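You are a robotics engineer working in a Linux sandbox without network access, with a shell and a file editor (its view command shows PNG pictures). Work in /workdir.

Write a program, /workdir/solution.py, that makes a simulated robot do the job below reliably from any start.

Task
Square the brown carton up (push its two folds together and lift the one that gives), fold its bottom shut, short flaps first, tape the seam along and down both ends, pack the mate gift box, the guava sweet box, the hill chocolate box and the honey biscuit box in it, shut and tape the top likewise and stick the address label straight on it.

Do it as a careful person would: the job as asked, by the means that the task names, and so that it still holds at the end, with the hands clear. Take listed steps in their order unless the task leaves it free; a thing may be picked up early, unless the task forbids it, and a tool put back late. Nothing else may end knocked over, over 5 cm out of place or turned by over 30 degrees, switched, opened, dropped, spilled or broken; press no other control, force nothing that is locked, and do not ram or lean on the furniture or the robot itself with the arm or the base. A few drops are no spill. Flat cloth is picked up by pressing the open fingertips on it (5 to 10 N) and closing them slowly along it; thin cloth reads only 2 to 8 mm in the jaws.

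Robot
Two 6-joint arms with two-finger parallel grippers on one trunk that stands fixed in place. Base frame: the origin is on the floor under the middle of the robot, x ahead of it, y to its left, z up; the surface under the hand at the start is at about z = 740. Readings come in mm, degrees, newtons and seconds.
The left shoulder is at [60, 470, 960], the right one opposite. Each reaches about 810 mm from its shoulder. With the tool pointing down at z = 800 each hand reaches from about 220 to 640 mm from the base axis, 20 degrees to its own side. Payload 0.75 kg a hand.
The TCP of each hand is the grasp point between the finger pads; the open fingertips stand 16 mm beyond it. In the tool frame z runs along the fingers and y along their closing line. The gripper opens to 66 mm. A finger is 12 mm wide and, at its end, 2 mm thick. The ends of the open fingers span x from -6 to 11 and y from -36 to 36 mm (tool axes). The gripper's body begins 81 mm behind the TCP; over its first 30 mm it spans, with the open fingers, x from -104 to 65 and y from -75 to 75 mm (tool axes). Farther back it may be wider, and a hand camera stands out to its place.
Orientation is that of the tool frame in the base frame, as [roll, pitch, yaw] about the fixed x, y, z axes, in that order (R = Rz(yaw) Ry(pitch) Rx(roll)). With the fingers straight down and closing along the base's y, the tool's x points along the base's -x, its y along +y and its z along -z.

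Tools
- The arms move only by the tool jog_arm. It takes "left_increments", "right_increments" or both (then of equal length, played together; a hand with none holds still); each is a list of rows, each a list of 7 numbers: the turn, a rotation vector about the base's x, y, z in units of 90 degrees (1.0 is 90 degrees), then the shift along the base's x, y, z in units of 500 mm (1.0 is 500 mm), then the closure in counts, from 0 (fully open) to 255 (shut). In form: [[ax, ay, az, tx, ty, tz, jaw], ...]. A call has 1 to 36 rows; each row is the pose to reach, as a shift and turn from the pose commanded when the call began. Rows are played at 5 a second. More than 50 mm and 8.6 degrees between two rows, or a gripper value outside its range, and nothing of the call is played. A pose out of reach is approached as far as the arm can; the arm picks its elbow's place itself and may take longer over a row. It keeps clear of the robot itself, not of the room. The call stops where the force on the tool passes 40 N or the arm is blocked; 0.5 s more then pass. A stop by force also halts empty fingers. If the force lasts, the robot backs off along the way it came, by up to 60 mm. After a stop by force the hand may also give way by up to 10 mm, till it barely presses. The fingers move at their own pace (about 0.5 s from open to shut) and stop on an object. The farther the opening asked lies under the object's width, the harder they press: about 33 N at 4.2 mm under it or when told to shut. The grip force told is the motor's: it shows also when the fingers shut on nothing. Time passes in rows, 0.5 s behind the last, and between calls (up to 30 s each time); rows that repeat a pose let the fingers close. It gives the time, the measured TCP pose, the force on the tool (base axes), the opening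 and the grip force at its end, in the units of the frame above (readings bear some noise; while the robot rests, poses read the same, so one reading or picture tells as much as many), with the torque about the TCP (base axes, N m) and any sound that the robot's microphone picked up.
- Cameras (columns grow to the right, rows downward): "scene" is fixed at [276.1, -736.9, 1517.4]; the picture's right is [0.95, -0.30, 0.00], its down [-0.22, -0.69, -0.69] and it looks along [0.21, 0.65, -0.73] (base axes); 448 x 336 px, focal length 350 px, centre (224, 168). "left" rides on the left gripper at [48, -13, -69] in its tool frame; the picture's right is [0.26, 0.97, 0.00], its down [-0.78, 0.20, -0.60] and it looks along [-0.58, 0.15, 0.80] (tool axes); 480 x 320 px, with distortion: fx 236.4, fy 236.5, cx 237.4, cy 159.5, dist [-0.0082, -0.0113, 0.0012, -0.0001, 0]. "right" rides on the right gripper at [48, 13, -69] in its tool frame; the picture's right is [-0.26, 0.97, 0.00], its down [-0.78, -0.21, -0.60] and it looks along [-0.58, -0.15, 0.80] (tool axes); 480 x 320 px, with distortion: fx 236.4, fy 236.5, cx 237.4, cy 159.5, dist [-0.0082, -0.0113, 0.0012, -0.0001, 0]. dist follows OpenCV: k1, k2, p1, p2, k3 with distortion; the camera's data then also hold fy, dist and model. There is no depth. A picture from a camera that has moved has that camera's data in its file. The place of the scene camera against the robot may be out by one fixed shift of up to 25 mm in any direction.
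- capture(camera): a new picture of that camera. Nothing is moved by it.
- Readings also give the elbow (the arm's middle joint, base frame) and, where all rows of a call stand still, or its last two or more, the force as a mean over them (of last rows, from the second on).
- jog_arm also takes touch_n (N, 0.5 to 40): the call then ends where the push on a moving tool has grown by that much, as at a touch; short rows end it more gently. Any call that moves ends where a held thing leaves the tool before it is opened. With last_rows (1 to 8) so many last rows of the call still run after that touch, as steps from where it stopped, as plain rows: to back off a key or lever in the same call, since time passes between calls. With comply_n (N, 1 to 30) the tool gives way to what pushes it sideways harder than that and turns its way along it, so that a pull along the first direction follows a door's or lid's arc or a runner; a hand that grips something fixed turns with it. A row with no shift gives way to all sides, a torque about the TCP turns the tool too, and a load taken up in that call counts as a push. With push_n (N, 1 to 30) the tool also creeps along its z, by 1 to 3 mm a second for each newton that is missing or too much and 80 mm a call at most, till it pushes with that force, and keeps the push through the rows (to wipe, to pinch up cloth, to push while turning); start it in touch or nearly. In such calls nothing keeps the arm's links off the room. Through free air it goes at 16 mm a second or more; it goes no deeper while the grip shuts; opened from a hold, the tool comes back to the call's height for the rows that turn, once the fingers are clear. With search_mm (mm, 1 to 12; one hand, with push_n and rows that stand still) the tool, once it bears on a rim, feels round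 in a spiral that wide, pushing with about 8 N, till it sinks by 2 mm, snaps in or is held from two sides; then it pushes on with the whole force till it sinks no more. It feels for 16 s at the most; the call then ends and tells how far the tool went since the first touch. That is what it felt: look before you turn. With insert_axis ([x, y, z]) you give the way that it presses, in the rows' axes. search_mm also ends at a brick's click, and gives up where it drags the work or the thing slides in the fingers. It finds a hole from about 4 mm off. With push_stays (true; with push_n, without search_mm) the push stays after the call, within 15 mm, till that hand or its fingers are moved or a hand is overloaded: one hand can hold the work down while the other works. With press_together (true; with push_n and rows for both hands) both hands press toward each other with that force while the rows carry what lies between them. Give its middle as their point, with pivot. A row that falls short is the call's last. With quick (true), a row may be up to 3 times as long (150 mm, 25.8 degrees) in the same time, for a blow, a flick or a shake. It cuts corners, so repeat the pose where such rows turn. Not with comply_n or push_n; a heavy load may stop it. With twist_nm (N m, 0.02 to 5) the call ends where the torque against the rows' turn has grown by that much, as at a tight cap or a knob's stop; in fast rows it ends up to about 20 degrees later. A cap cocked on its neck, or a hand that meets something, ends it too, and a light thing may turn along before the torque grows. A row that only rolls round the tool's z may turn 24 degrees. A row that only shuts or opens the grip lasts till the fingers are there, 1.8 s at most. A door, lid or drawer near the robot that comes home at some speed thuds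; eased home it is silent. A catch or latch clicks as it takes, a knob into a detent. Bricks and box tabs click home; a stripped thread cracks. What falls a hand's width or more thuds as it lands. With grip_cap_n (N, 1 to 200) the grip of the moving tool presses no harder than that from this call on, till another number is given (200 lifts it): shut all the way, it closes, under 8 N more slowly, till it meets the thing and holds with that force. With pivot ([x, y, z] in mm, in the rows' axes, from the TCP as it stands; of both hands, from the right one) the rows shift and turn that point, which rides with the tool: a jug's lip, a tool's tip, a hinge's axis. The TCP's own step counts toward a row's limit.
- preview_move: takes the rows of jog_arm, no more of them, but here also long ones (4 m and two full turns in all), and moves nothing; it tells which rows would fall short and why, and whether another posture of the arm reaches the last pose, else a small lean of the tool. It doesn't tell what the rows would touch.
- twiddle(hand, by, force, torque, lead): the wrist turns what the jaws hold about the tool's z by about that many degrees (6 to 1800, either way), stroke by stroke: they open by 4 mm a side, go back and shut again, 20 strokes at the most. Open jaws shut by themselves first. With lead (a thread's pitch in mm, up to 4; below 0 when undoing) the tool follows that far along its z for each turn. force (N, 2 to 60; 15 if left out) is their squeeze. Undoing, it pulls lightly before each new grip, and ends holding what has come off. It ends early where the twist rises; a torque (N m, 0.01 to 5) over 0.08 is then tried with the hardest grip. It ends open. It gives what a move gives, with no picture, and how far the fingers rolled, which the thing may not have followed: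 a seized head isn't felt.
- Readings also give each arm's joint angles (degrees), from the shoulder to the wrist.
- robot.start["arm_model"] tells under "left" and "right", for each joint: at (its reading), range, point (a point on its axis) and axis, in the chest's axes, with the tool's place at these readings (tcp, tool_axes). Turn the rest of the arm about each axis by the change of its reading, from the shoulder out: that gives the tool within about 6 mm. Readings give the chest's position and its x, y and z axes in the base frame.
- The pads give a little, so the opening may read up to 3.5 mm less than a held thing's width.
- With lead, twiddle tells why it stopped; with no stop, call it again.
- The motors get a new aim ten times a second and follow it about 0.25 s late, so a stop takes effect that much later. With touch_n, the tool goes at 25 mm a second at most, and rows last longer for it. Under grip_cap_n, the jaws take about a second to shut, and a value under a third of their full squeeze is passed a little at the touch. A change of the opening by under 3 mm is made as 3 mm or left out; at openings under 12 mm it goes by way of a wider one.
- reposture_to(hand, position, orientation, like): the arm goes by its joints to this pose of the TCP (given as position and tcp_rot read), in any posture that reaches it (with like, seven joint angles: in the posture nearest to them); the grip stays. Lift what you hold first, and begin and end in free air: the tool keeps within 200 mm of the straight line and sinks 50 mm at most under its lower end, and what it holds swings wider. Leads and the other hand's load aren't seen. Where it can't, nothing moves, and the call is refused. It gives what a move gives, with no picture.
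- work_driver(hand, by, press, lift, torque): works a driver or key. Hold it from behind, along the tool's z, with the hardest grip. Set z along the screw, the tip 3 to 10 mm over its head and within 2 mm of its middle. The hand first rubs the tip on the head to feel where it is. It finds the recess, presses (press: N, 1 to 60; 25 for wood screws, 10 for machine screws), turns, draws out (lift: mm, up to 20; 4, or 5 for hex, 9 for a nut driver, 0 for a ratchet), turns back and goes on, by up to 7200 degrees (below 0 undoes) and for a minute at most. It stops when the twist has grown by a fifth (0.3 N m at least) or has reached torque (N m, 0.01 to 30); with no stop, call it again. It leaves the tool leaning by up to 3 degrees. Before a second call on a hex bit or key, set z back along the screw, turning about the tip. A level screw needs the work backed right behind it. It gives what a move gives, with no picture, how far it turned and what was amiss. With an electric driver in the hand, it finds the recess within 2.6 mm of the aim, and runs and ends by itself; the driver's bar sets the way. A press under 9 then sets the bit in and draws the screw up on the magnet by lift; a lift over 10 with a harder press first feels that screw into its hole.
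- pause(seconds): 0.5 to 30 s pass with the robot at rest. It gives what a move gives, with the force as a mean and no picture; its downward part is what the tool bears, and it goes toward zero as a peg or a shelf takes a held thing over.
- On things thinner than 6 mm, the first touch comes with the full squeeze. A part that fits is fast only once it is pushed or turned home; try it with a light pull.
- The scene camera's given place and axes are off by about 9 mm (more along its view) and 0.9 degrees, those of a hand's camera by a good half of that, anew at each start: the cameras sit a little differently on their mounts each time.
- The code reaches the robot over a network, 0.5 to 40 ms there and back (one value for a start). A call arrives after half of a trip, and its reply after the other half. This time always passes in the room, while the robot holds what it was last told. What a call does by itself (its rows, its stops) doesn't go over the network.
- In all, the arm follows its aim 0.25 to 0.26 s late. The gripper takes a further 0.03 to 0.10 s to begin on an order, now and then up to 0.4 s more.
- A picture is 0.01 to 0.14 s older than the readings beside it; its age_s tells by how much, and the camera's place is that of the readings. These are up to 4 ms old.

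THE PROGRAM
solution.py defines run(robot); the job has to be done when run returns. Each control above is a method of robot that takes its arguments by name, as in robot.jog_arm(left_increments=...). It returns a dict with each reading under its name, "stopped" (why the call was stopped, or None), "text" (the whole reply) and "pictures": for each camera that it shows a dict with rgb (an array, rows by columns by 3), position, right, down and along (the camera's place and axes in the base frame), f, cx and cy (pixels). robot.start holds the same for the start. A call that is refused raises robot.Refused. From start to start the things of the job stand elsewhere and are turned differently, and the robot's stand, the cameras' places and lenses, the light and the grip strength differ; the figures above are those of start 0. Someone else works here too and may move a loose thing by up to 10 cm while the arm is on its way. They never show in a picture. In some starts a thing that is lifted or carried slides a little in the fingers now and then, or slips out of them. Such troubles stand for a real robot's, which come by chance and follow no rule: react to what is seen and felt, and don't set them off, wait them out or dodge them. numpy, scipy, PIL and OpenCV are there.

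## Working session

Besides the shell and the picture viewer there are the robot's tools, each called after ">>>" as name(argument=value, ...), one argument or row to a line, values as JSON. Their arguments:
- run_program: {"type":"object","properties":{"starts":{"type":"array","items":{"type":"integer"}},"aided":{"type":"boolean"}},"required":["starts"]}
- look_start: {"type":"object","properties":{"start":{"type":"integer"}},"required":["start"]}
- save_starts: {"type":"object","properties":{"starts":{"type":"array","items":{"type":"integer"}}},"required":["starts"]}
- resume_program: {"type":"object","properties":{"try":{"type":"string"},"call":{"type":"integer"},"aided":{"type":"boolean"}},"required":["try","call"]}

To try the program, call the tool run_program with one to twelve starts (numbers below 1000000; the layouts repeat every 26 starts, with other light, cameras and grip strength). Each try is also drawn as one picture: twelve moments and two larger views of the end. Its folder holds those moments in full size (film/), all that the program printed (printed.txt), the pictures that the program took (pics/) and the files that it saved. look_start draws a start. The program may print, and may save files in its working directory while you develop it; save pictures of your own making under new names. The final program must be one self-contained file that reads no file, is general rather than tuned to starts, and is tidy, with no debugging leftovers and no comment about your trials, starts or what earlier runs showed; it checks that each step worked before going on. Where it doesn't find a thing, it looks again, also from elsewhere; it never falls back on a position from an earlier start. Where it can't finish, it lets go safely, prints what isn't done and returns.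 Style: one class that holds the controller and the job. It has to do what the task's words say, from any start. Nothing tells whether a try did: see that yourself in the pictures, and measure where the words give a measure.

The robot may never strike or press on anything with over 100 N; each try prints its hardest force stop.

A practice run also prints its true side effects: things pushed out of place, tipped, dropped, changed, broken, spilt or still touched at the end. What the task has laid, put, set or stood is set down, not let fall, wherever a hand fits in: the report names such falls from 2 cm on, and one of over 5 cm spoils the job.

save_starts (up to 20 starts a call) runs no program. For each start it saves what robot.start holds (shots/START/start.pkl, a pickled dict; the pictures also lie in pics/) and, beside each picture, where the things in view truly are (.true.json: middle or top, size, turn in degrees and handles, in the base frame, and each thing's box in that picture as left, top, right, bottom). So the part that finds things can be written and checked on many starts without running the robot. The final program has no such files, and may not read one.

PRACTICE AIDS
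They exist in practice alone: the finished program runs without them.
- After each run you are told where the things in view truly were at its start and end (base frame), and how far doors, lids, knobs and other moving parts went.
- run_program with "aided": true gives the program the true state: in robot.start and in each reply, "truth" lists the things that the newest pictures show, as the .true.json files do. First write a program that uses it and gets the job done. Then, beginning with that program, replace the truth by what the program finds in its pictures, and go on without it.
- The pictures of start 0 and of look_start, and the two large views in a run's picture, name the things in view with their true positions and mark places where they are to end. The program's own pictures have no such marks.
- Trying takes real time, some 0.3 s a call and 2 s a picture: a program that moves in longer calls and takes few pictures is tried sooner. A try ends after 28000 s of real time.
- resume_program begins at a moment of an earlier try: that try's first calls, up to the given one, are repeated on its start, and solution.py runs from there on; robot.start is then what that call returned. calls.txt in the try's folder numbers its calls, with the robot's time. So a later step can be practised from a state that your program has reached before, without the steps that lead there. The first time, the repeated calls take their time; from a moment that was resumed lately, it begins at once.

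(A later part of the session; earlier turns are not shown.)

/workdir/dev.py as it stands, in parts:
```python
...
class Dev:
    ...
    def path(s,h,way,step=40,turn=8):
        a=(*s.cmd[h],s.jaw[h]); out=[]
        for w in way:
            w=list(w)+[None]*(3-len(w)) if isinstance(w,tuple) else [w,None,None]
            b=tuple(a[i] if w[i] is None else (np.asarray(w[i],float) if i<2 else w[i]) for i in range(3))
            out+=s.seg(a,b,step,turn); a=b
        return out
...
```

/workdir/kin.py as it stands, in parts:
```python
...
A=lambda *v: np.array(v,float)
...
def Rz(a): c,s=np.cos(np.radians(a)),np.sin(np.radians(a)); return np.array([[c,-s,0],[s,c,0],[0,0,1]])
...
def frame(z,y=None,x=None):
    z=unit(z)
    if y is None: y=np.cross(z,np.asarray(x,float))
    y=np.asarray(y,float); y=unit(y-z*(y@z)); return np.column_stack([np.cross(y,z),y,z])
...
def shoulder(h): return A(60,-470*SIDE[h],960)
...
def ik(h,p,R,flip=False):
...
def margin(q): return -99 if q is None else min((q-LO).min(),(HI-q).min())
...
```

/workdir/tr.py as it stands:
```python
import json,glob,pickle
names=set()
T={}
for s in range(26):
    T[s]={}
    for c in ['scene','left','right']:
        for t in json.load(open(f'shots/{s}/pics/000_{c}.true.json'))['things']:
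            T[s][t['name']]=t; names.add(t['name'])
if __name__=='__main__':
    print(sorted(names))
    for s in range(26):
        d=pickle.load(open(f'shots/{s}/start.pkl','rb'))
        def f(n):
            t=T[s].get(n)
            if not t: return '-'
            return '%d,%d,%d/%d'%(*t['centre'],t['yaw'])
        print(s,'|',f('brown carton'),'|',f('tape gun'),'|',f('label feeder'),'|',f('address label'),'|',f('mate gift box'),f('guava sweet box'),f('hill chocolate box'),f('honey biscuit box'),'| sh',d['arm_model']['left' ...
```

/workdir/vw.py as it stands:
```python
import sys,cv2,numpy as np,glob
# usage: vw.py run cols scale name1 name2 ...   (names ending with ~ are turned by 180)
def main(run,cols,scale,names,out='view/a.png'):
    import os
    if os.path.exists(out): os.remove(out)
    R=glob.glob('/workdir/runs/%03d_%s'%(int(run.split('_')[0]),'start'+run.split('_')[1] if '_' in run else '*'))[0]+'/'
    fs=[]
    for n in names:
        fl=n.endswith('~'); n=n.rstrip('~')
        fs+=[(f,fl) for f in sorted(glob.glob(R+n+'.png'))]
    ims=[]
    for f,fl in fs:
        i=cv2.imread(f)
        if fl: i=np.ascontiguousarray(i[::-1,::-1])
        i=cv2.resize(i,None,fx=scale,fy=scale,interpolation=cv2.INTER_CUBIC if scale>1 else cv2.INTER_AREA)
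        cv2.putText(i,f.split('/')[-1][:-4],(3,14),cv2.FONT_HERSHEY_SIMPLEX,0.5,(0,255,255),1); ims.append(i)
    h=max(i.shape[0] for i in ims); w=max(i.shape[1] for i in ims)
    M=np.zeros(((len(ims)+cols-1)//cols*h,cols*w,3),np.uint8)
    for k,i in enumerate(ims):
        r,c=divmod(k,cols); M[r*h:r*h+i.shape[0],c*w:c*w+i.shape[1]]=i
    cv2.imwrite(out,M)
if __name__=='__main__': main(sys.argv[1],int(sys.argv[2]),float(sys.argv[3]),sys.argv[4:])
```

>>> resume_program(
  try="067_start13",
  call=92,
  aided=true,
)

```text
start 13: the program ran to its end; ended at 138 s after 14 calls; force stops 0; side effects: parcel back bottom is still touched; parcel left bottom is still touched; picture: runs/068_start13/film.png
truly, at the start (base frame, mm): brown carton middle [417.0, -67.0, 742.0], turned -90.0 degrees; mate gift box middle [360.0, 134.0, 760.0], turned 50.0 degrees; brown carton inside top [372.0, -67.0, 828.0], turned -90.0 degrees; guava sweet box middle [309.0, 264.0, 757.0], turned -138.0 degrees; hill chocolate box middle [490.0, 172.0, 753.0], turned -16.0 degrees; honey biscuit box middle [434.0, 314.0, 760.0], turned -30.0 degrees; address label middle [613.0, 115.0, 815.0], turned -76.0 degrees; brown carton left bottom flap middle [327.0, -31.0, 749.0], turned to 0.0 degrees (shut 90.0, open 0.0); brown carton front bottom flap middle [323.0, -66.0, 742.0], turned to 0.0 degrees (shut 90.0, open 0.0); brown carton left wall middle [417.0, -32.0, 749.0], turned to 2.0 degrees (shut 90.0, open 0.0); brown carton left top flap middle [507.0, -32.0, 749.0], turned to 0.0 degrees (shut 90.0, open 0.0); brown carton back bottom flap middle [322.0, -236.0, 752.0], turned to 0.0 degrees (shut 90.0, open 0.0); brown carton front top flap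 middle [510.0, -68.0, 742.0], turned to 0.0 degrees (shut 90.0, open 0.0); brown carton back wall middle [416.0, -237.0, 752.0], turned to 178.0 degrees (shut 90.0, open 0.0); brown carton back top flap middle [509.0, -237.0, 752.0], turned to 0.0 degrees (shut 90.0, open 0.0); label feeder middle [638.0, 121.0, 777.0], turned -76.0 degrees
truly, at the end (base frame, mm): brown carton middle [249.0, -28.0, 876.0], turned -114.0 degrees; mate gift box middle [360.0, 134.0, 760.0], turned 50.0 degrees; brown carton inside top [328.0, -64.0, 921.0], turned -114.0 degrees; guava sweet box middle [309.0, 264.0, 757.0], turned -138.0 degrees; hill chocolate box middle [490.0, 172.0, 753.0], turned -16.0 degrees; honey biscuit box middle [434.0, 314.0, 760.0], turned -30.0 degrees; address label middle [613.0, 115.0, 815.0], turned -76.0 degrees; brown carton left bottom flap middle [364.0, 14.0, 904.0], turned to 115.7 degrees (shut 90.0, open 0.0); brown carton back bottom flap middle [405.0, -92.0, 970.0], turned to 6.1 degrees (shut 90.0, open 0.0); brown carton left wall middle [379.0, 50.0, 876.0], turned to 92.1 degrees (shut 90.0, open 0.0); brown carton right bottom flap middle [295.0, -132.0, 921.0], turned to 93.1 degrees (shut 90.0, open 0.0); brown carton back wall middle [410.0, -94.0, 876.0], turned to 87.9 degrees (shut 90.0, open 0.0); brown carton right wall middle [279.0, -172.0, 876.0], turned to 92.1 degrees (shut 90.0, open 0.0); brown carton front bottom flap middle [248.0, -28.0, 970.0], turned to -1.4 degrees (shut 90.0, open 0.0); brown carton left top flap middle [379.0, 50.0, 787.0], turned to -0.0 degrees (shut 90.0, open 0.0); brown carton front top flap middle [250.0, -29.0, 783.0], turned to 2.6 degrees (shut 90.0, open 0.0)
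truly, parts that move: brown carton left bottom flap turns from 90 (shut) to 0 (open) degrees: 0 at the start, 0 to 128.1 on the way, 115.7 at the end; brown carton front bottom flap turns from 90 (shut) to 0 (open) degrees: 0 at the start, -1.5 to 0 on the way, -1.4 at the end; brown carton left wall turns from 90 (shut) to 0 (open) degrees: 2 at the start, 2 to 92.2 on the way, 92.1 at the end; brown carton left top flap turns from 90 (shut) to 0 (open) degrees: 0 at the start, 0 to 0 on the way, -0 at the end; brown carton back bottom flap turns from 90 (shut) to 0 (open) degrees: 0 at the start, 0 to 15 on the way, 6.1 at the end; brown carton front top flap turns from 90 (shut) to 0 (open) degrees: 0 at the start, 0 to 3.5 on the way, 2.6 at the end; brown carton back wall turns from 90 (shut) to 0 (open) degrees: 178 at the start, 87.8 to 178 on the way, 87.9 at the end; brown carton back top flap turns from 90 (shut) to 0 (open) degrees: 0 at the start, 0 to 1.1 on the way, 0.2 at the end
#93  l p [363.7   5.6 918. ] e [ 0.1 -5.7 17.7] [-2.2 -0.9  1.1] F [ 0.   0.2 11.3] w 0.0 q [46 26 94 58 40  2]
#94 held front [286.0, -62.0, 876.0] -95.0 90 bbf 0 bw 92 fbf -1 ftf 1 lbf 115 ltf -0 lw 88 rbf 90 rw 88
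   #95 r miss [ 4.6 -0.8  1.7] off [-2.3  0.4 -0.8] F [ 0.4 -1.4  3. ]
   #96 r miss [ 6.1 -0.4 -4.6] off [-5.3  0.6  1.5] F [7.2 5.4 2.5]
#97 52 front [278.0, -61.0, 876.0] -99.0 90 bbf 6 bw 89 fbf -1 ftf 1 lbf 116 ltf -0 lw 91 rbf 98 rw 91
#97  l p [363.9   5.5 917.7] e [ 0.3 -5.8 17.4] [-2.2 -0.9  1.1] F [-0.2 -0.6 11.5] w 0.0 q [46 26 94 58 40  2]
   #98 r miss [ 6.6 -5.  -4.3] off [-8.7  3.1  3.6] F [8.5 4.3 0.5]
   #99 r miss [ 6.1 -6.  -4.4] off [-11.7   6.1   5.8] F [ 9.2  2.5 -1.7]
#100 87 front [264.0, -57.0, 876.0] -104.0 90 bbf 15 bw 88 fbf -1 ftf 4 lbf 116 ltf -0 lw 92 rbf 98 rw 92
#100  l p [357.4   2.  917.4] e [-6.2 -9.3 17.1] [-2.2 -1.2 -0.1] F [-2.5 -0.4 12.2] w 0.0 q [46 26 94 58 40  1]
   #101 r miss [-2.9 -1.9 -4.1] off [-10.3   7.1   7.9] F [ 1.2 -1.7 -2. ]
   #102 r miss [-6.1  3.8  5.6] off [-7.2  5.1  5. ] F [-2.9 -5.7 -0.6]
#103 110 front [251.0, -33.0, 878.0] -113.0 90 bbf 8 btf 0 bw 88 fbf -1 ftf 3 lbf 115 ltf -0 lw 92 rbf 94 rw 92
#103  l p [359.6   3.4 915.9] e [-4.  -7.9 15.6] [-2.  -1.3  0.1] F [-0.3 -0.5  9.5] w 0.0 q [46 26 94 58 40  1]
   #104 r miss [-0.4  2.6  6. ] off [-7.   3.8  2.1] F [-1.3 -5.4  1.6]
   #105 r miss [1.2 1.2 4.6] off [-7.6  3.2 -0.3] F [ 1.1 -2.9  2.7]
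#106 122 front [249.0, -28.0, 876.0] -114.0 90 bbf 6 btf 0 bw 88 fbf -1 ftf 3 lbf 116 ltf -0 lw 92 rbf 93 rw 92
#106  l p [359.7   3.6 915.4] e [-3.9 -7.7 15.1] [-2.  -1.3  0.1] F [-1.5 -0.3  9.4] w 0.0 q [46 26 94 58 40  1]
```

```bash
cd /workdir; cat > /tmp/lay.py <<'E'
import sys; sys.path.insert(0,'/workdir')
from dev import *
from tr import T
names=['mate gift box','guava sweet box','hill chocolate box','honey biscuit box']
def mintau(h,t):
    best=None
    for tau in (0,10,20,30,40,50):
        for sg in (0,180):
            x=Rz(t['yaw']+sg)@X; a=np.radians(tau); R=frame(-Z*np.cos(a)-x*np.sin(a),x=x); p=A(*t['centre'][:2],775)
            if all(margin(ik(h,p+Z*dz,R))>4 and np.linalg.norm(p+Z*dz-R[:,2]*L3-shoulder(h))<590 for dz in (0,70)): return tau
    return -1
for s in range(26):
    c=T[s].get('brown carton'); u=Rz(c['yaw'])@X; lf=A(*c['centre'])-120*u
    g=T[s].get('red tape gun'); f=T[s].get('label feeder'); lb=T[s].get('address label')
    print(s,'fold %d,%d/%d'%(lf[0],lf[1],c['yaw']+90),'gun','%d,%d/%d'%(*g['centre'][:2],g['yaw']) if g else '-','feed','%d,%d/%d'%(*f['centre'][:2],f['yaw']+90) if f else '-','|',' '.join('%d,%d[%d,%d]'%(*T[s][n]['centre'][:2],mintau('left',T[s][n]),mintau('right',T[s][n])) if n in T[s] else '-' for n in names))
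E
python3 /tmp/lay.py; python3 - <<'E'
import cv2,numpy as np
ims=[cv2.resize(cv2.imread(f'/workdir/shots/{s}/pics/000_scene.png'),(280,210),interpolation=cv2.INTER_AREA) for s in range(26)]
for s,i in enumerate(ims): cv2.putText(i,str(s),(3,14),0,0.55,(0,255,255),2)
ims+=[ims[0]*0]*4
cv2.imwrite('/workdir/view/a.png',np.vstack([np.hstack(ims[k*6:k*6+6]) for k in range(5)]))
E
```

```text
0 fold 420,-45/0 gun - feed 616,80/0 | 330,25[0,0] 326,167[0,-1] 481,93[0,-1] 497,194[0,-1]
1 fold 347,-64/-9 gun - feed - | 477,21[10,-1] 274,159[0,40] 513,188[0,-1] 391,173[0,-1]Traceback (most recent call last):
  File "/tmp/lay.py", line 13, in <module>
    c=T[s].get('brown carton'); u=Rz(c['yaw'])@X; lf=A(*c['centre'])-120*u
                                     ~^^^^^^^
TypeError: 'NoneType' object is not subscriptable
```

View /workdir/view/a.png

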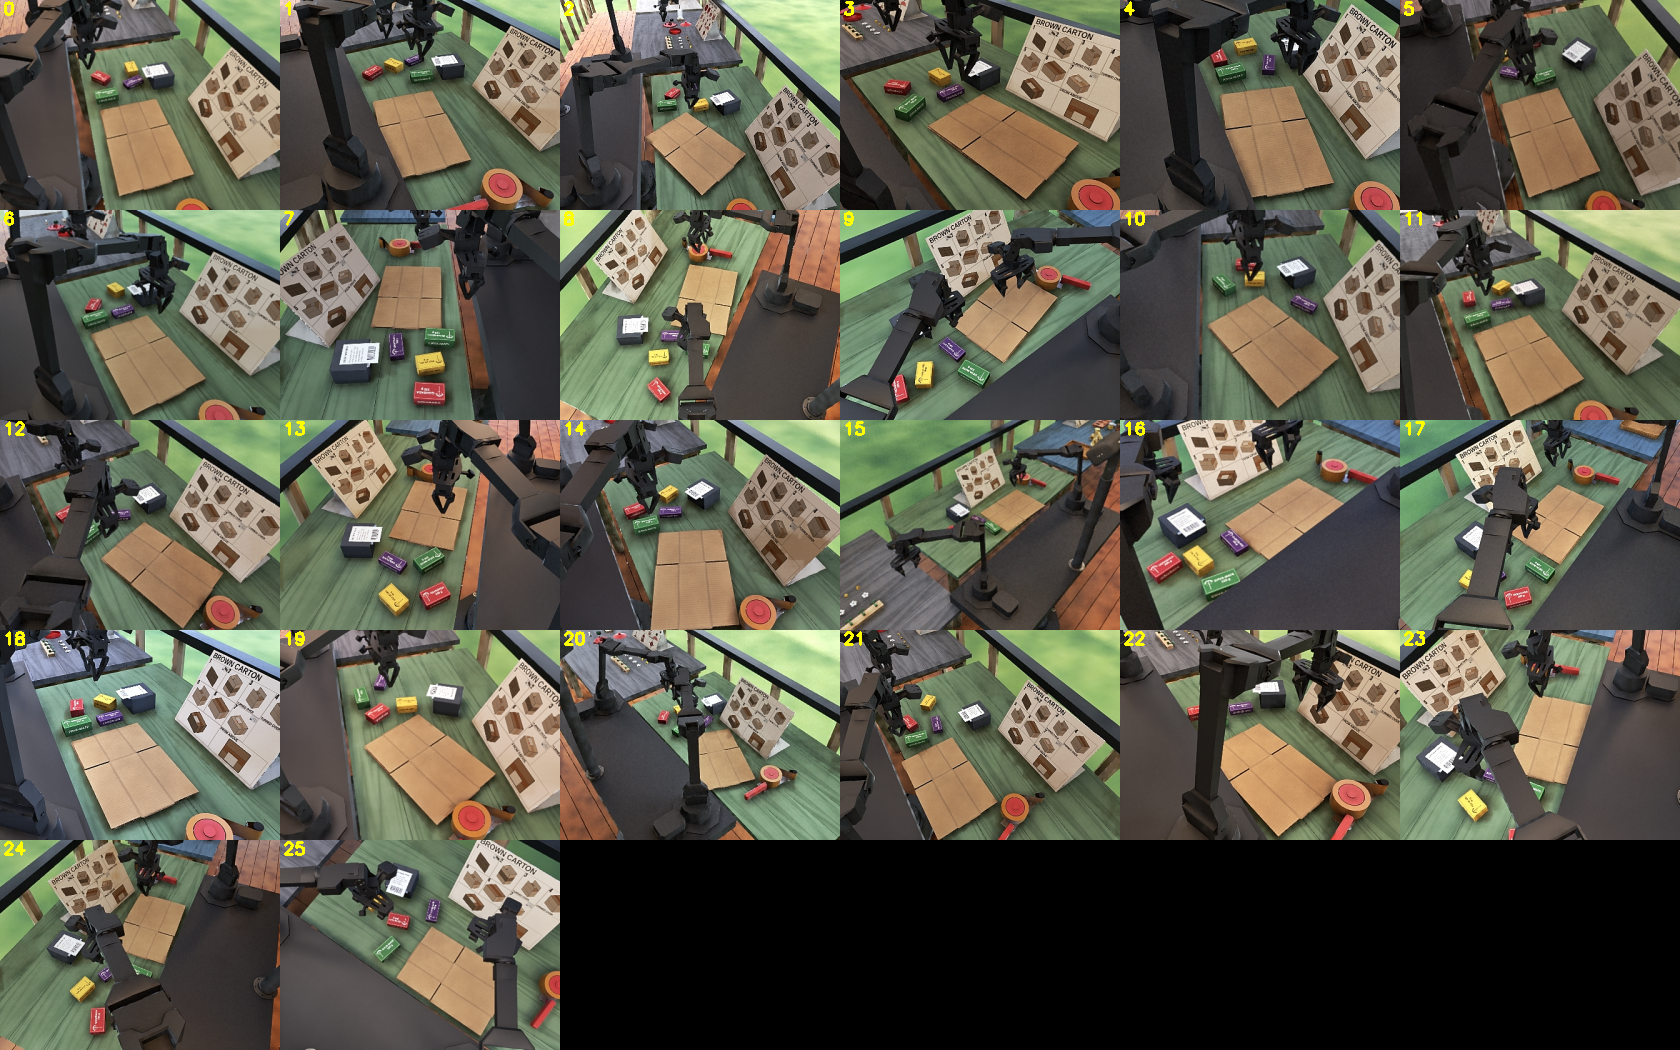

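```bash
cd /workdir; ls; wc -l kin.py dev.py dry.py cam.py vw.py tr.py; cat kin.py; cat dev.py
```

```text
__pycache__
cam.py
dev.py
dry.py
fric.py
kin.py
mont.py
pics
runs
shots
solution.py
start0
tr.py
view
vw.py
   46 kin.py
  242 dev.py
   54 dry.py
   34 cam.py
   22 vw.py
   17 tr.py
  415 total
import numpy as np
from scipy.spatial.transform import Rotation as Rot
A=lambda *v: np.array(v,float)
X,Y,Z=np.eye(3)
SIDE={'left':-1,'right':1}
LO=A(-175,-104,33,-175,-105,-175); HI=A(175,70,178,175,126,175)
def rpy(a): return Rot.from_euler('xyz',a,degrees=True).as_matrix()
def torpy(R): return Rot.from_matrix(R).as_euler('xyz',degrees=True)
def rv(v): return Rot.from_rotvec(np.radians(np.asarray(v,float))).as_matrix()
def logr(R): return np.degrees(Rot.from_matrix(R).as_rotvec())
def Rx(a): c,s=np.cos(np.radians(a)),np.sin(np.radians(a)); return np.array([[1,0,0],[0,c,-s],[0,s,c]])
def Ry(a): c,s=np.cos(np.radians(a)),np.sin(np.radians(a)); return np.array([[c,0,s],[0,1,0],[-s,0,c]])
def Rz(a): c,s=np.cos(np.radians(a)),np.sin(np.radians(a)); return np.array([[c,-s,0],[s,c,0],[0,0,1]])
def unit(v):
    v=np.asarray(v,float); return v/np.linalg.norm(v)
def frame(z,y=None,x=None):
    z=unit(z)
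    if y is None: y=np.cross(z,np.asarray(x,float))
    y=np.asarray(y,float); y=unit(y-z*(y@z)); return np.column_stack([np.cross(y,z),y,z])
def wrap(a): return (a+180)%360-180
L1=np.hypot(300,60); OFF=np.degrees(np.arctan2(60,300)); L2=300.; L3=199.7
def shoulder(h): return A(60,-470*SIDE[h],960)
def fk(h,q,full=False):
    s=SIDE[h]; B=Rz(s*q[0]); E=shoulder(h)+B@Ry(q[1]+OFF)@Z*L1
    F=B@Ry(q[1]+q[2]); W=E+F@Z*L2
    R=F@Rz(s*q[3])@Ry(q[4])@Rz(s*q[5]); p=W+R@Z*L3
    return (p,R,E,W) if full else (p,R)
def ik(h,p,R,flip=False):
    s=SIDE[h]; W=np.asarray(p,float)-R@Z*L3-shoulder(h)
    az=np.degrees(np.arctan2(W[1],W[0])); r=np.hypot(W[0],W[1]); d=np.linalg.norm(W)
    c=(d*d-L1*L1-L2*L2)/(2*L1*L2)
    if abs(c)>1: return None
    bend=np.arccos(c); a=np.degrees(np.arctan2(r,W[2])-np.arctan2(L2*np.sin(bend),L1+L2*np.cos(bend)))
    q2=a-OFF; q3=np.degrees(bend)+OFF
    M=(Rz(az)@Ry(q2+q3)).T@R
    q5=np.degrees(np.arccos(np.clip(M[2,2],-1,1))); q4=np.degrees(np.arctan2(M[1,2],M[0,2])); q6=np.degrees(np.arctan2(M[2,1],-M[2,0]))
    if flip: q4,q5,q6=wrap(q4+180),-q5,wrap(q6+180)
    return A(s*az,q2,q3,s*q4,q5,s*q6)
def margin(q): return -99 if q is None else min((q-LO).min(),(HI-q).min())
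if __name__=='__main__':
    import pickle
    for s in (0,5,9):
      d=pickle.load(open(f'shots/{s}/start.pkl','rb'))
      for h in SIDE:
        q=np.delete(d[h+'_joint angles'],2); p,R=fk(h,q)
        print(np.round(p-d[h+'_position'],1),np.round(logr(R@rpy(d[h+'_tcp_rot']).T),2),np.round(ik(h,d[h+'_position'],rpy(d[h+'_tcp_rot']))-q,2))
import re, glob, os, sys, time, pickle, json
import numpy as np, cv2
from kin import *
np.set_printoptions(precision=1,suppress=True,linewidth=200)
class Dev:
    def __init__(s,robot,src=None):
        s.robot=robot; s.r=robot.start; s.n=0; s.loose=True
        s.truth={}
        if src:
            st=pickle.load(open(glob.glob('/workdir/runs/%03d_start%d/state.pkl'%(src[0],startno()))[0],'rb'))
            s.hist={k:v for k,v in st.items() if k<=src[1]}
            s.n=src[1]; s.cmd,s.jaw,s.r=pickle.loads(st[src[1]])
        else:
            s.hist={}
            s.cmd={h:s.pose(h) for h in SIDE}; s.jaw={h:0 for h in SIDE}
        s.note(robot.start)
    def note(s,r):
        for t in r.get('truth',[]) or []: s.truth[t['name']]=t
    def save(s):
        s.hist[s.n]=pickle.dumps((s.cmd,s.jaw,{k:v for k,v in s.r.items() if k not in('pictures','truth','text')}))
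        pickle.dump(s.hist,open('state.pkl','wb'))
    def call(s,name,**kw):
        r=getattr(s.robot,name)(**kw); s.n+=1; s.note(r)
        if 'left_position' in r: s.r=r
        s.save()
        return r
    def pose(s,h): return np.array(s.r[h+'_position'],float),rpy(s.r[h+'_tcp_rot'])
    def q(s,h): return np.delete(s.r[h+'_joint angles'],2)
    def show(s,h,tag=''):
        p,R=s.pose(h); c,C=s.cmd[h]
        print('#%d %s %s p'%(s.n,tag,h[0]),p,'e',p-c,logr(R@C.T),'F',np.array(s.r.get(h+'_mean force',s.r[h+'_force'])),'w',s.r[h+'_grip_width'],'q',np.round(s.q(h)).astype(int))
    def cap(s,cam,name=None):
        r=s.call('capture',camera=cam); P=r['pictures'][cam]; s.last=r
        if name: cv2.imwrite(name+'.png',P['rgb'][...,::-1])
        return P
    def play(s,rows,quiet=False,**kw):
        """rows: {hand:[(p,R,jaw)]} absolute commanded poses"""
        n=max(len(v) for v in rows.values())
        rows={h:list(v)+[v[-1]]*(n-len(v)) for h,v in rows.items()}
        for a in range(0,n,36):
            args={}; c0=dict(s.cmd)
            for h,v in rows.items():
                c,C=s.cmd[h]
                args[h+'_increments']=[[*map(float,logr(R@C.T)/90),*map(float,(p-c)/500),float(j)] for p,R,j in v[a:a+36]]
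            r=s.call('jog_arm',**args,**kw)
            for h,v in rows.items():
                p,R,j=v[a:a+36][-1]; s.cmd[h]=(p,R); s.jaw[h]=j
            if r['stopped']:
                if not(quiet and 'as was asked' in r['stopped']): print('  STOP',r['stopped'].replace("the commanded pose now lies on the row's line, as far along as the tool got",'~').replace('the force on the tool changed by as much as was asked','touch'))
                for h,v in rows.items():
                    P=np.array([c0[h][0]]+[w[0] for w in v[a:a+36]]); Rs=[c0[h][1]]+[w[1] for w in v[a:a+36]]
                    m=re.search(r'row (\d+)',r['stopped']); k=int(m.group(1)) if m else len(P)-1
                    k=min(k,len(P)-1); u=P[k]-P[k-1]; p=s.pose(h)[0]
                    if "row's line" in r['stopped']:
                        s.cmd[h]=(P[k-1]+u*((p-P[k-1])@u/max(u@u,1e-6)),Rs[k])
                    else: s.cmd[h]=s.pose(h)
            extra=[l for l in r['text'].split('\n') if not l.startswith(('left_','right_','chest','time_s','left joints','right joints','stopped in'))]
            extra=[l for l in extra if not l.startswith('stops so far')]
            if extra: print('  ',extra)
            if any('out of reach' in l for l in extra) and not getattr(s,'lax',0): raise RuntimeError('out of reach')
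            s.save()
            if r['stopped'] and 'held thing left' in r['stopped'] and s.loose:
                k=int(re.search(r'row (\d+)',r['stopped']).group(1)); rest={h:v[min(a+k-1,n-1):] for h,v in rows.items()}
                m=max(len(s.seg((*s.cmd[h],0),v[0],20,6)) for h,v in rest.items())
                return s.play({h:s.seg((*s.cmd[h],0),v[0],n=m)+v[1:] for h,v in rest.items()},quiet,**kw)
            if r['stopped']: break
        if not quiet:
            for h in rows: s.show(h)
        return r
    def seg(s,a,b,step=40,turn=8,n=None):
        (p,R,j),(p2,R2,j2)=a,b
        w=logr(R2@R.T)
        if n is None: n=max(1,int(np.ceil(max(np.linalg.norm(p2-p)/step,np.linalg.norm(w)/turn))))
        return [(p+(p2-p)*k/n,rv(w*k/n)@R,j2) for k in range(1,n+1)]
    def path(s,h,way,step=40,turn=8):
        a=(*s.cmd[h],s.jaw[h]); out=[]
        for w in way:
            w=list(w)+[None]*(3-len(w)) if isinstance(w,tuple) else [w,None,None]
            b=tuple(a[i] if w[i] is None else (np.asarray(w[i],float) if i<2 else w[i]) for i in range(3))
            out+=s.seg(a,b,step,turn); a=b
        return out
    def go(s,h,*way,step=40,turn=8,hold=0,**kw):
        rows=s.path(h,way,step,turn); rows+=[rows[-1]]*hold
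        return s.play({h:rows},**kw)
    def jpath(s,h,p,R,jaw=None,flip=False):
        q0=s.q(h); q0i=ik(h,*s.cmd[h],flip=q0[4]<0)
        if q0i is not None and np.abs(q0i-q0).max()<30: q0=q0i
        q1=ik(h,p,R,flip)
        if margin(q1)<0: print('  UNREACHABLE',h,p,q1)
        j=s.jaw[h] if jaw is None else jaw
        for n in range(1,200):
            P=[fk(h,q0+(q1-q0)*k/n) for k in range(0,n+1)]
            if all(np.linalg.norm(a[0]-b[0])<48 and np.linalg.norm(logr(a[1]@b[1].T))<8.3 for a,b in zip(P,P[1:])): break
        return s.seg((*s.cmd[h],j),(*P[1],j),48,8.3)+[(a,b,j) for a,b in P[2:]]
    def jgo(s,h,p,R,jaw=None,flip=False,hold=0,**kw):
        rows=s.jpath(h,np.asarray(p,float),R,jaw,flip); rows+=[rows[-1]]*hold
        return s.play({h:rows},**kw)
    def repost(s,h,p,R,jaw=None,flip=None):
        if flip is None: flip=margin(ik(h,p,R,True))>margin(ik(h,p,R))+10
        q=ik(h,p,R,flip)
        r=s.call('reposture_to',hand=h,position=[float(v) for v in p],orientation=[float(v) for v in torpy(R)],like=[float(v) for v in np.insert(q,2,0)])
        s.cmd[h]=(np.asarray(p,float),R); s.save()
        if r['stopped']: print('  STOP',r['stopped'])
        s.show(h,'repost')
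    def grip(s,h,j,n=3,**kw):
        return s.play({h:[(*s.cmd[h],j)]*n},**kw)
    def lookpose(s,h,eye,at,up=None,tilt=18,roll=0):
        """tool pose whose camera is at eye and sees 'at' tilt degrees off the tool's z"""
        d=unit(np.asarray(at,float)-eye)
        if up is None: up=shoulder(h)-eye; up[2]=-400
        R=frame(d,x=up)@Rz(roll)@Ry(tilt)
        return np.asarray(eye,float)-R@A(48,13*SIDE[h],-69),R
    def carton(s):
        out=[]
        for n,t in sorted(s.truth.items()):
            if 'now' in t: out.append('%s %.0f'%(''.join(w[0] for w in n.split()[2:]),t['now']))
        c=s.truth.get('brown carton',{})
        print('  carton',c.get('centre'),'yaw',c.get('yaw'),'tilt',c.get('tilt'),' '.join(out))

    def both(s,L,Rr,step=40,turn=8,hold=0,**kw):
        """L, Rr: lists of waypoints of equal length"""
        rows={'left':[],'right':[]}; a={h:(*s.cmd[h],s.jaw[h]) for h in rows}
        for wl,wr in zip(L,Rr):
            b={}
            for h,w in (('left',wl),('right',wr)):
                w=list(w)+[None]*(3-len(w)) if isinstance(w,tuple) else [w,None,None]
                b[h]=tuple(a[h][i] if w[i] is None else (np.asarray(w[i],float) if i<2 else w[i]) for i in range(3))
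            n=max(len(s.seg(a[h],b[h],step,turn)) for h in rows)
            for h in rows: rows[h]+=s.seg(a[h],b[h],n=n)
            a=b
        for h in rows: rows[h]+=[rows[h][-1]]*hold
        return s.play(rows,**kw)
    def c(s,h): return s.cmd[h][0]
    def tip(s,h,t): p,R=s.pose(h); return p+R@t
    def settle(s,goals,tol=1.0,n=5,rot=True):
        """goals {h:(p,R)}: corrects the command till the reading is at the goal"""
        for k in range(n):
            rows={}; bad=False
            for h,(p,R) in goals.items():
                m,M=s.pose(h); c,C=s.cmd[h]; e=p-m; w=logr(R@M.T)*rot
                bad|=np.linalg.norm(e)>tol
                rows[h]=s.seg((c,C,s.jaw[h]),(c+e,rv(w)@C,s.jaw[h]))
            if not bad: return
            s.play(rows,quiet=True)
    def follow(s,ways,off=None,gain=0.7,cap=45,fmax=32,step=8,turn=5,log=False):
        """ways {h:[(p,R,jaw)]}: one call a waypoint, the command led by the lag that was read"""
        off=off or {h:np.zeros(3) for h in ways}
        for k in range(len(next(iter(ways.values())))):
            b={h:(v[k][0]+off[h],v[k][1],v[k][2] if len(v[k])>2 else s.jaw[h]) for h,v in ways.items()}
            n=max(len(s.seg((*s.cmd[h],0),b[h],step,turn)) for h in b)
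            r=s.play({h:s.seg((*s.cmd[h],s.jaw[h]),b[h],n=n) for h in b},quiet=True)
            for h,v in ways.items():
                e=v[k][0]-s.pose(h)[0]; o=off[h]+gain*e; off[h]=o*min(1,cap/np.linalg.norm(o+1e-9))
                if log: print('   #%d'%s.n,h[0],'miss',-e,'off',off[h],'F',s.F(h))
            if r['stopped'] or max(np.linalg.norm(s.F(h)) for h in ways)>fmax: print('   follow ended'); return None
        return off
    def touch(s,h,u,dist=40,n=5):
        u=unit(u); p0=s.pose(h)[0]
        for k in range(6):
            a=s.pose(h)[0]; rest=dist-(a-p0)@u
            r=s.go(h,s.c(h)+u*max(rest,12),step=5,touch_n=n,quiet=True)
            if not r['stopped']: return False
            if k and (s.pose(h)[0]-a)@u<1.5: return True
    def ang(s,n): 
        t=s.truth.get('brown carton '+n); return t['now'] if t else float('nan')
    def state(s,tag='',cam='scene',pic=None):
        s.truth={}; s.cap(cam,pic); out=[]
        for n,t in sorted(s.truth.items()):
            if 'now' in t: out.append('%s %.0f'%(''.join(w[0] for w in n.split()[2:]),t['now']))
        c=s.truth.get('brown carton') or s.truth.get('brown carton back wall') or {}
        print('#%d'%s.n,tag,'front' if 'brown carton' in s.truth else 'back',c.get('centre'),c.get('yaw'),c.get('tilt'),' '.join(out))
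    def F(s,h): return np.array(s.r.get(h+'_mean force',s.r[h+'_force']))
def startno(): return int(os.getcwd().split('start')[-1])
def gunR(e,t=-X):
    e=np.radians(e); gx=-(np.cos(e)*t+np.sin(e)*Z); gy=-np.sin(e)*t+np.cos(e)*Z
    return np.column_stack([gx,gy,np.cross(gx,gy)])
FL=np.diag([-1.,1,-1])
def gunpose(P,e,t=-X,gx=-52,beta=0):
    G=gunR(e,t); return np.asarray(P,float)-G@A(141.5-gx,-33.5,0),G@Ry(-beta)@FL
def wallpose(h,C,G,phi,gap,ds=35,tau=30,da=0,cam=1):
    """both fingertips across an end wall; G=(axis bottom->top, long to the left, front->back)"""
    a,l,n=G.T; sg=-SIDE[h]; phi,tau=np.radians([phi,tau])
    w=n*np.sin(phi)-l*np.cos(phi); o=sg*(l*np.sin(phi)+n*np.cos(phi))
    z=-o*np.cos(tau)+a*np.sin(tau); R=frame(z,x=cam*a)
    return C+sg*(118+gap)*l+2*o+ds*w+da*a-R@A(0,0,16),R
def flappose(H,out,a,gam,r=64,dl=0,back=0,cam=1):
    """pinch of a standing flap with hinge middle H, outward normal out, folded inward by a;
    the hand leans by gam toward Z x out, its camera to that side (cam=1) or the other"""
    out=unit(out); l=np.cross(Z,out); a,g=np.radians([a,gam]); f=Z*np.cos(a)-out*np.sin(a)
    z=-f*np.cos(g)-l*np.sin(g)
    return H+r*f+dl*l-back*z,frame(z,x=cam*l)
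def standing(d):
    """centre, long axis (right->left), cross direction (front->back) of the standing carton from the truth"""
    P={}
    for k in ('left','right','front','back'):
        t=d.truth.get('brown carton' if k=='front' else 'brown carton %s wall'%k)
        if t: P[k]=A(*t['centre'][:2],0); continue
        for e in ('bottom','top'):
            t=d.truth.get('brown carton %s %s flap'%(k,e))
            if t: P[k]=A(*t['pivot'][:2],0)
    c=np.mean([(P[a]+P[b])/2 for a,b in (('left','right'),('front','back')) if a in P and b in P],0)
    l=unit(P['left']-c if 'left' in P else c-P['right']); w=unit(P['back']-c if 'back' in P else c-P['front'])
    return c,l,w
def wipe(H,out,side,a,w=66,r=66,tau=0,gam=0,back=0,dz=0,ds=0,x=None):
    """outer pad on a flap (hinge middle H) folded by a; hand leans outward by tau, toward side by gam"""
    a,tau,gam=np.radians([a,tau,gam]); f=Z*np.cos(a)-out*np.sin(a); nn=out*np.cos(a)+Z*np.sin(a)
    z=(-Z*np.cos(gam)-side*np.sin(gam))*np.cos(tau)-out*np.sin(tau)
    R=frame(z,x=-side*np.cos(gam)+Z*np.sin(gam) if x is None else x); y=R[:,1]*np.sign(R[:,1]@out)
    return (H+Z*dz+ds*side+r*f+2*nn-w/2*y-R@A(0,0,16+back),R,255*(1-w/66) if w>4 else 255)
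def corner(H,o,s,rho,w,dz=0,ds=0,do=0,gam=55,skew=12,d=44):
    """the jaws round the end of a long flap (hinge middle H, outward o), the inner finger on the short flap at end s"""
    g=np.radians(gam); R=frame(-s*np.sin(g)-Z*np.cos(g),x=-Z)
    R=rv(np.cross(o,Z)*rho)@rv(np.cross(s,o)*skew)@R
    sg=np.sign(R[:,1]@(rv(np.cross(o,Z)*rho)@o))
    Q=H+(122+ds)*s+(do-3)*o+Z*(dz-2+(2+0.5*(d-ds))*np.sin(np.radians(rho)))
    return Q-R@A(6+0.325*d,-sg*w/2,16-d),R,255*(1-w/66)
def pliers(H,o,s,rho,w,u=45,dz=0,ds=0,gam=55,d=28):
    """as corner, but rolling about the inner finger's back, which rests on the rim u from the long wall"""
    g=np.radians(gam); R=frame(-s*np.sin(g)-Z*np.cos(g),x=-Z); T=rv(np.cross(o,Z)*rho)
    R=T@rv(np.cross(s,o)*(10+rho/8))@R; sg=np.sign(R[:,1]@(T@o))
    return H+(122+ds)*s-u*o+Z*(dz-2)-R@A(6+0.325*d,-sg*(w/2+2+0.46*d),16-d),R,255*(1-w/66)

def gunstate(d,tag=''):
    g=d.truth.get('red tape gun')
    if not g or 'handles' not in g: print('  no gun',g); return
    p,R=d.pose('right'); c=A(*g['centre']); gy=R[:,1]*-np.sign(R[:,0]@(c-p)); gx=unit(c-A(*g['handles'][0])-17*gy); gy=unit(gy-gx*(gx@gy))
    G=np.column_stack([gx,gy,np.cross(gx,gy)]); P=c+G@A(141.5,-50.5,0)
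    print('  ',tag,'roller',P,'in tool',R.T@(P-p),'tcp in gun',G.T@(p-c),'beta %.0f'%np.degrees(np.arcsin(gx@R[:,2])),[k for k in d.truth if 'tape' in k and 'gun' not in k])
    return P
def sq(h,c,n,phi,tau,gap=0,cam=1):
    """both fingertips across a long wall, turned by phi about n"""
    o=-SIDE[h]*n; a=rv(n*phi)@Z; t=np.radians(tau)
    R=frame(-o*np.cos(t)-a*np.sin(t),x=cam*a)
    return c+(89+gap)*o-R@A(0,0,16),R,0
def straddle(c,out,side,u,z,th,s=65,gam=12,w=66):
    """open jaws astride a long flap; the inner fingertip u from its hinge and z above it; leaning inward by th"""
    t,g=np.radians([th,gam]); y=out*np.cos(t)+Z*np.sin(t); up=Z*np.cos(t)-out*np.sin(t)
    zz=-up*np.cos(g)-side*np.sin(g); R=frame(zz,x=-side*np.cos(g)+up*np.sin(g))
    return c+(87-u)*out+s*side+z*Z+w/2*y-R@A(0,0,16),R,255*(1-w/66)
def hold(c,side,n,z=-8,s=70,dn=-15,tau=45,w=0):
    t=np.radians(tau); R=frame(-Z*np.cos(t)-side*np.sin(t),x=-n)
    return c+s*side+dn*n+z*Z-R@A(0,0,16),R,255
```

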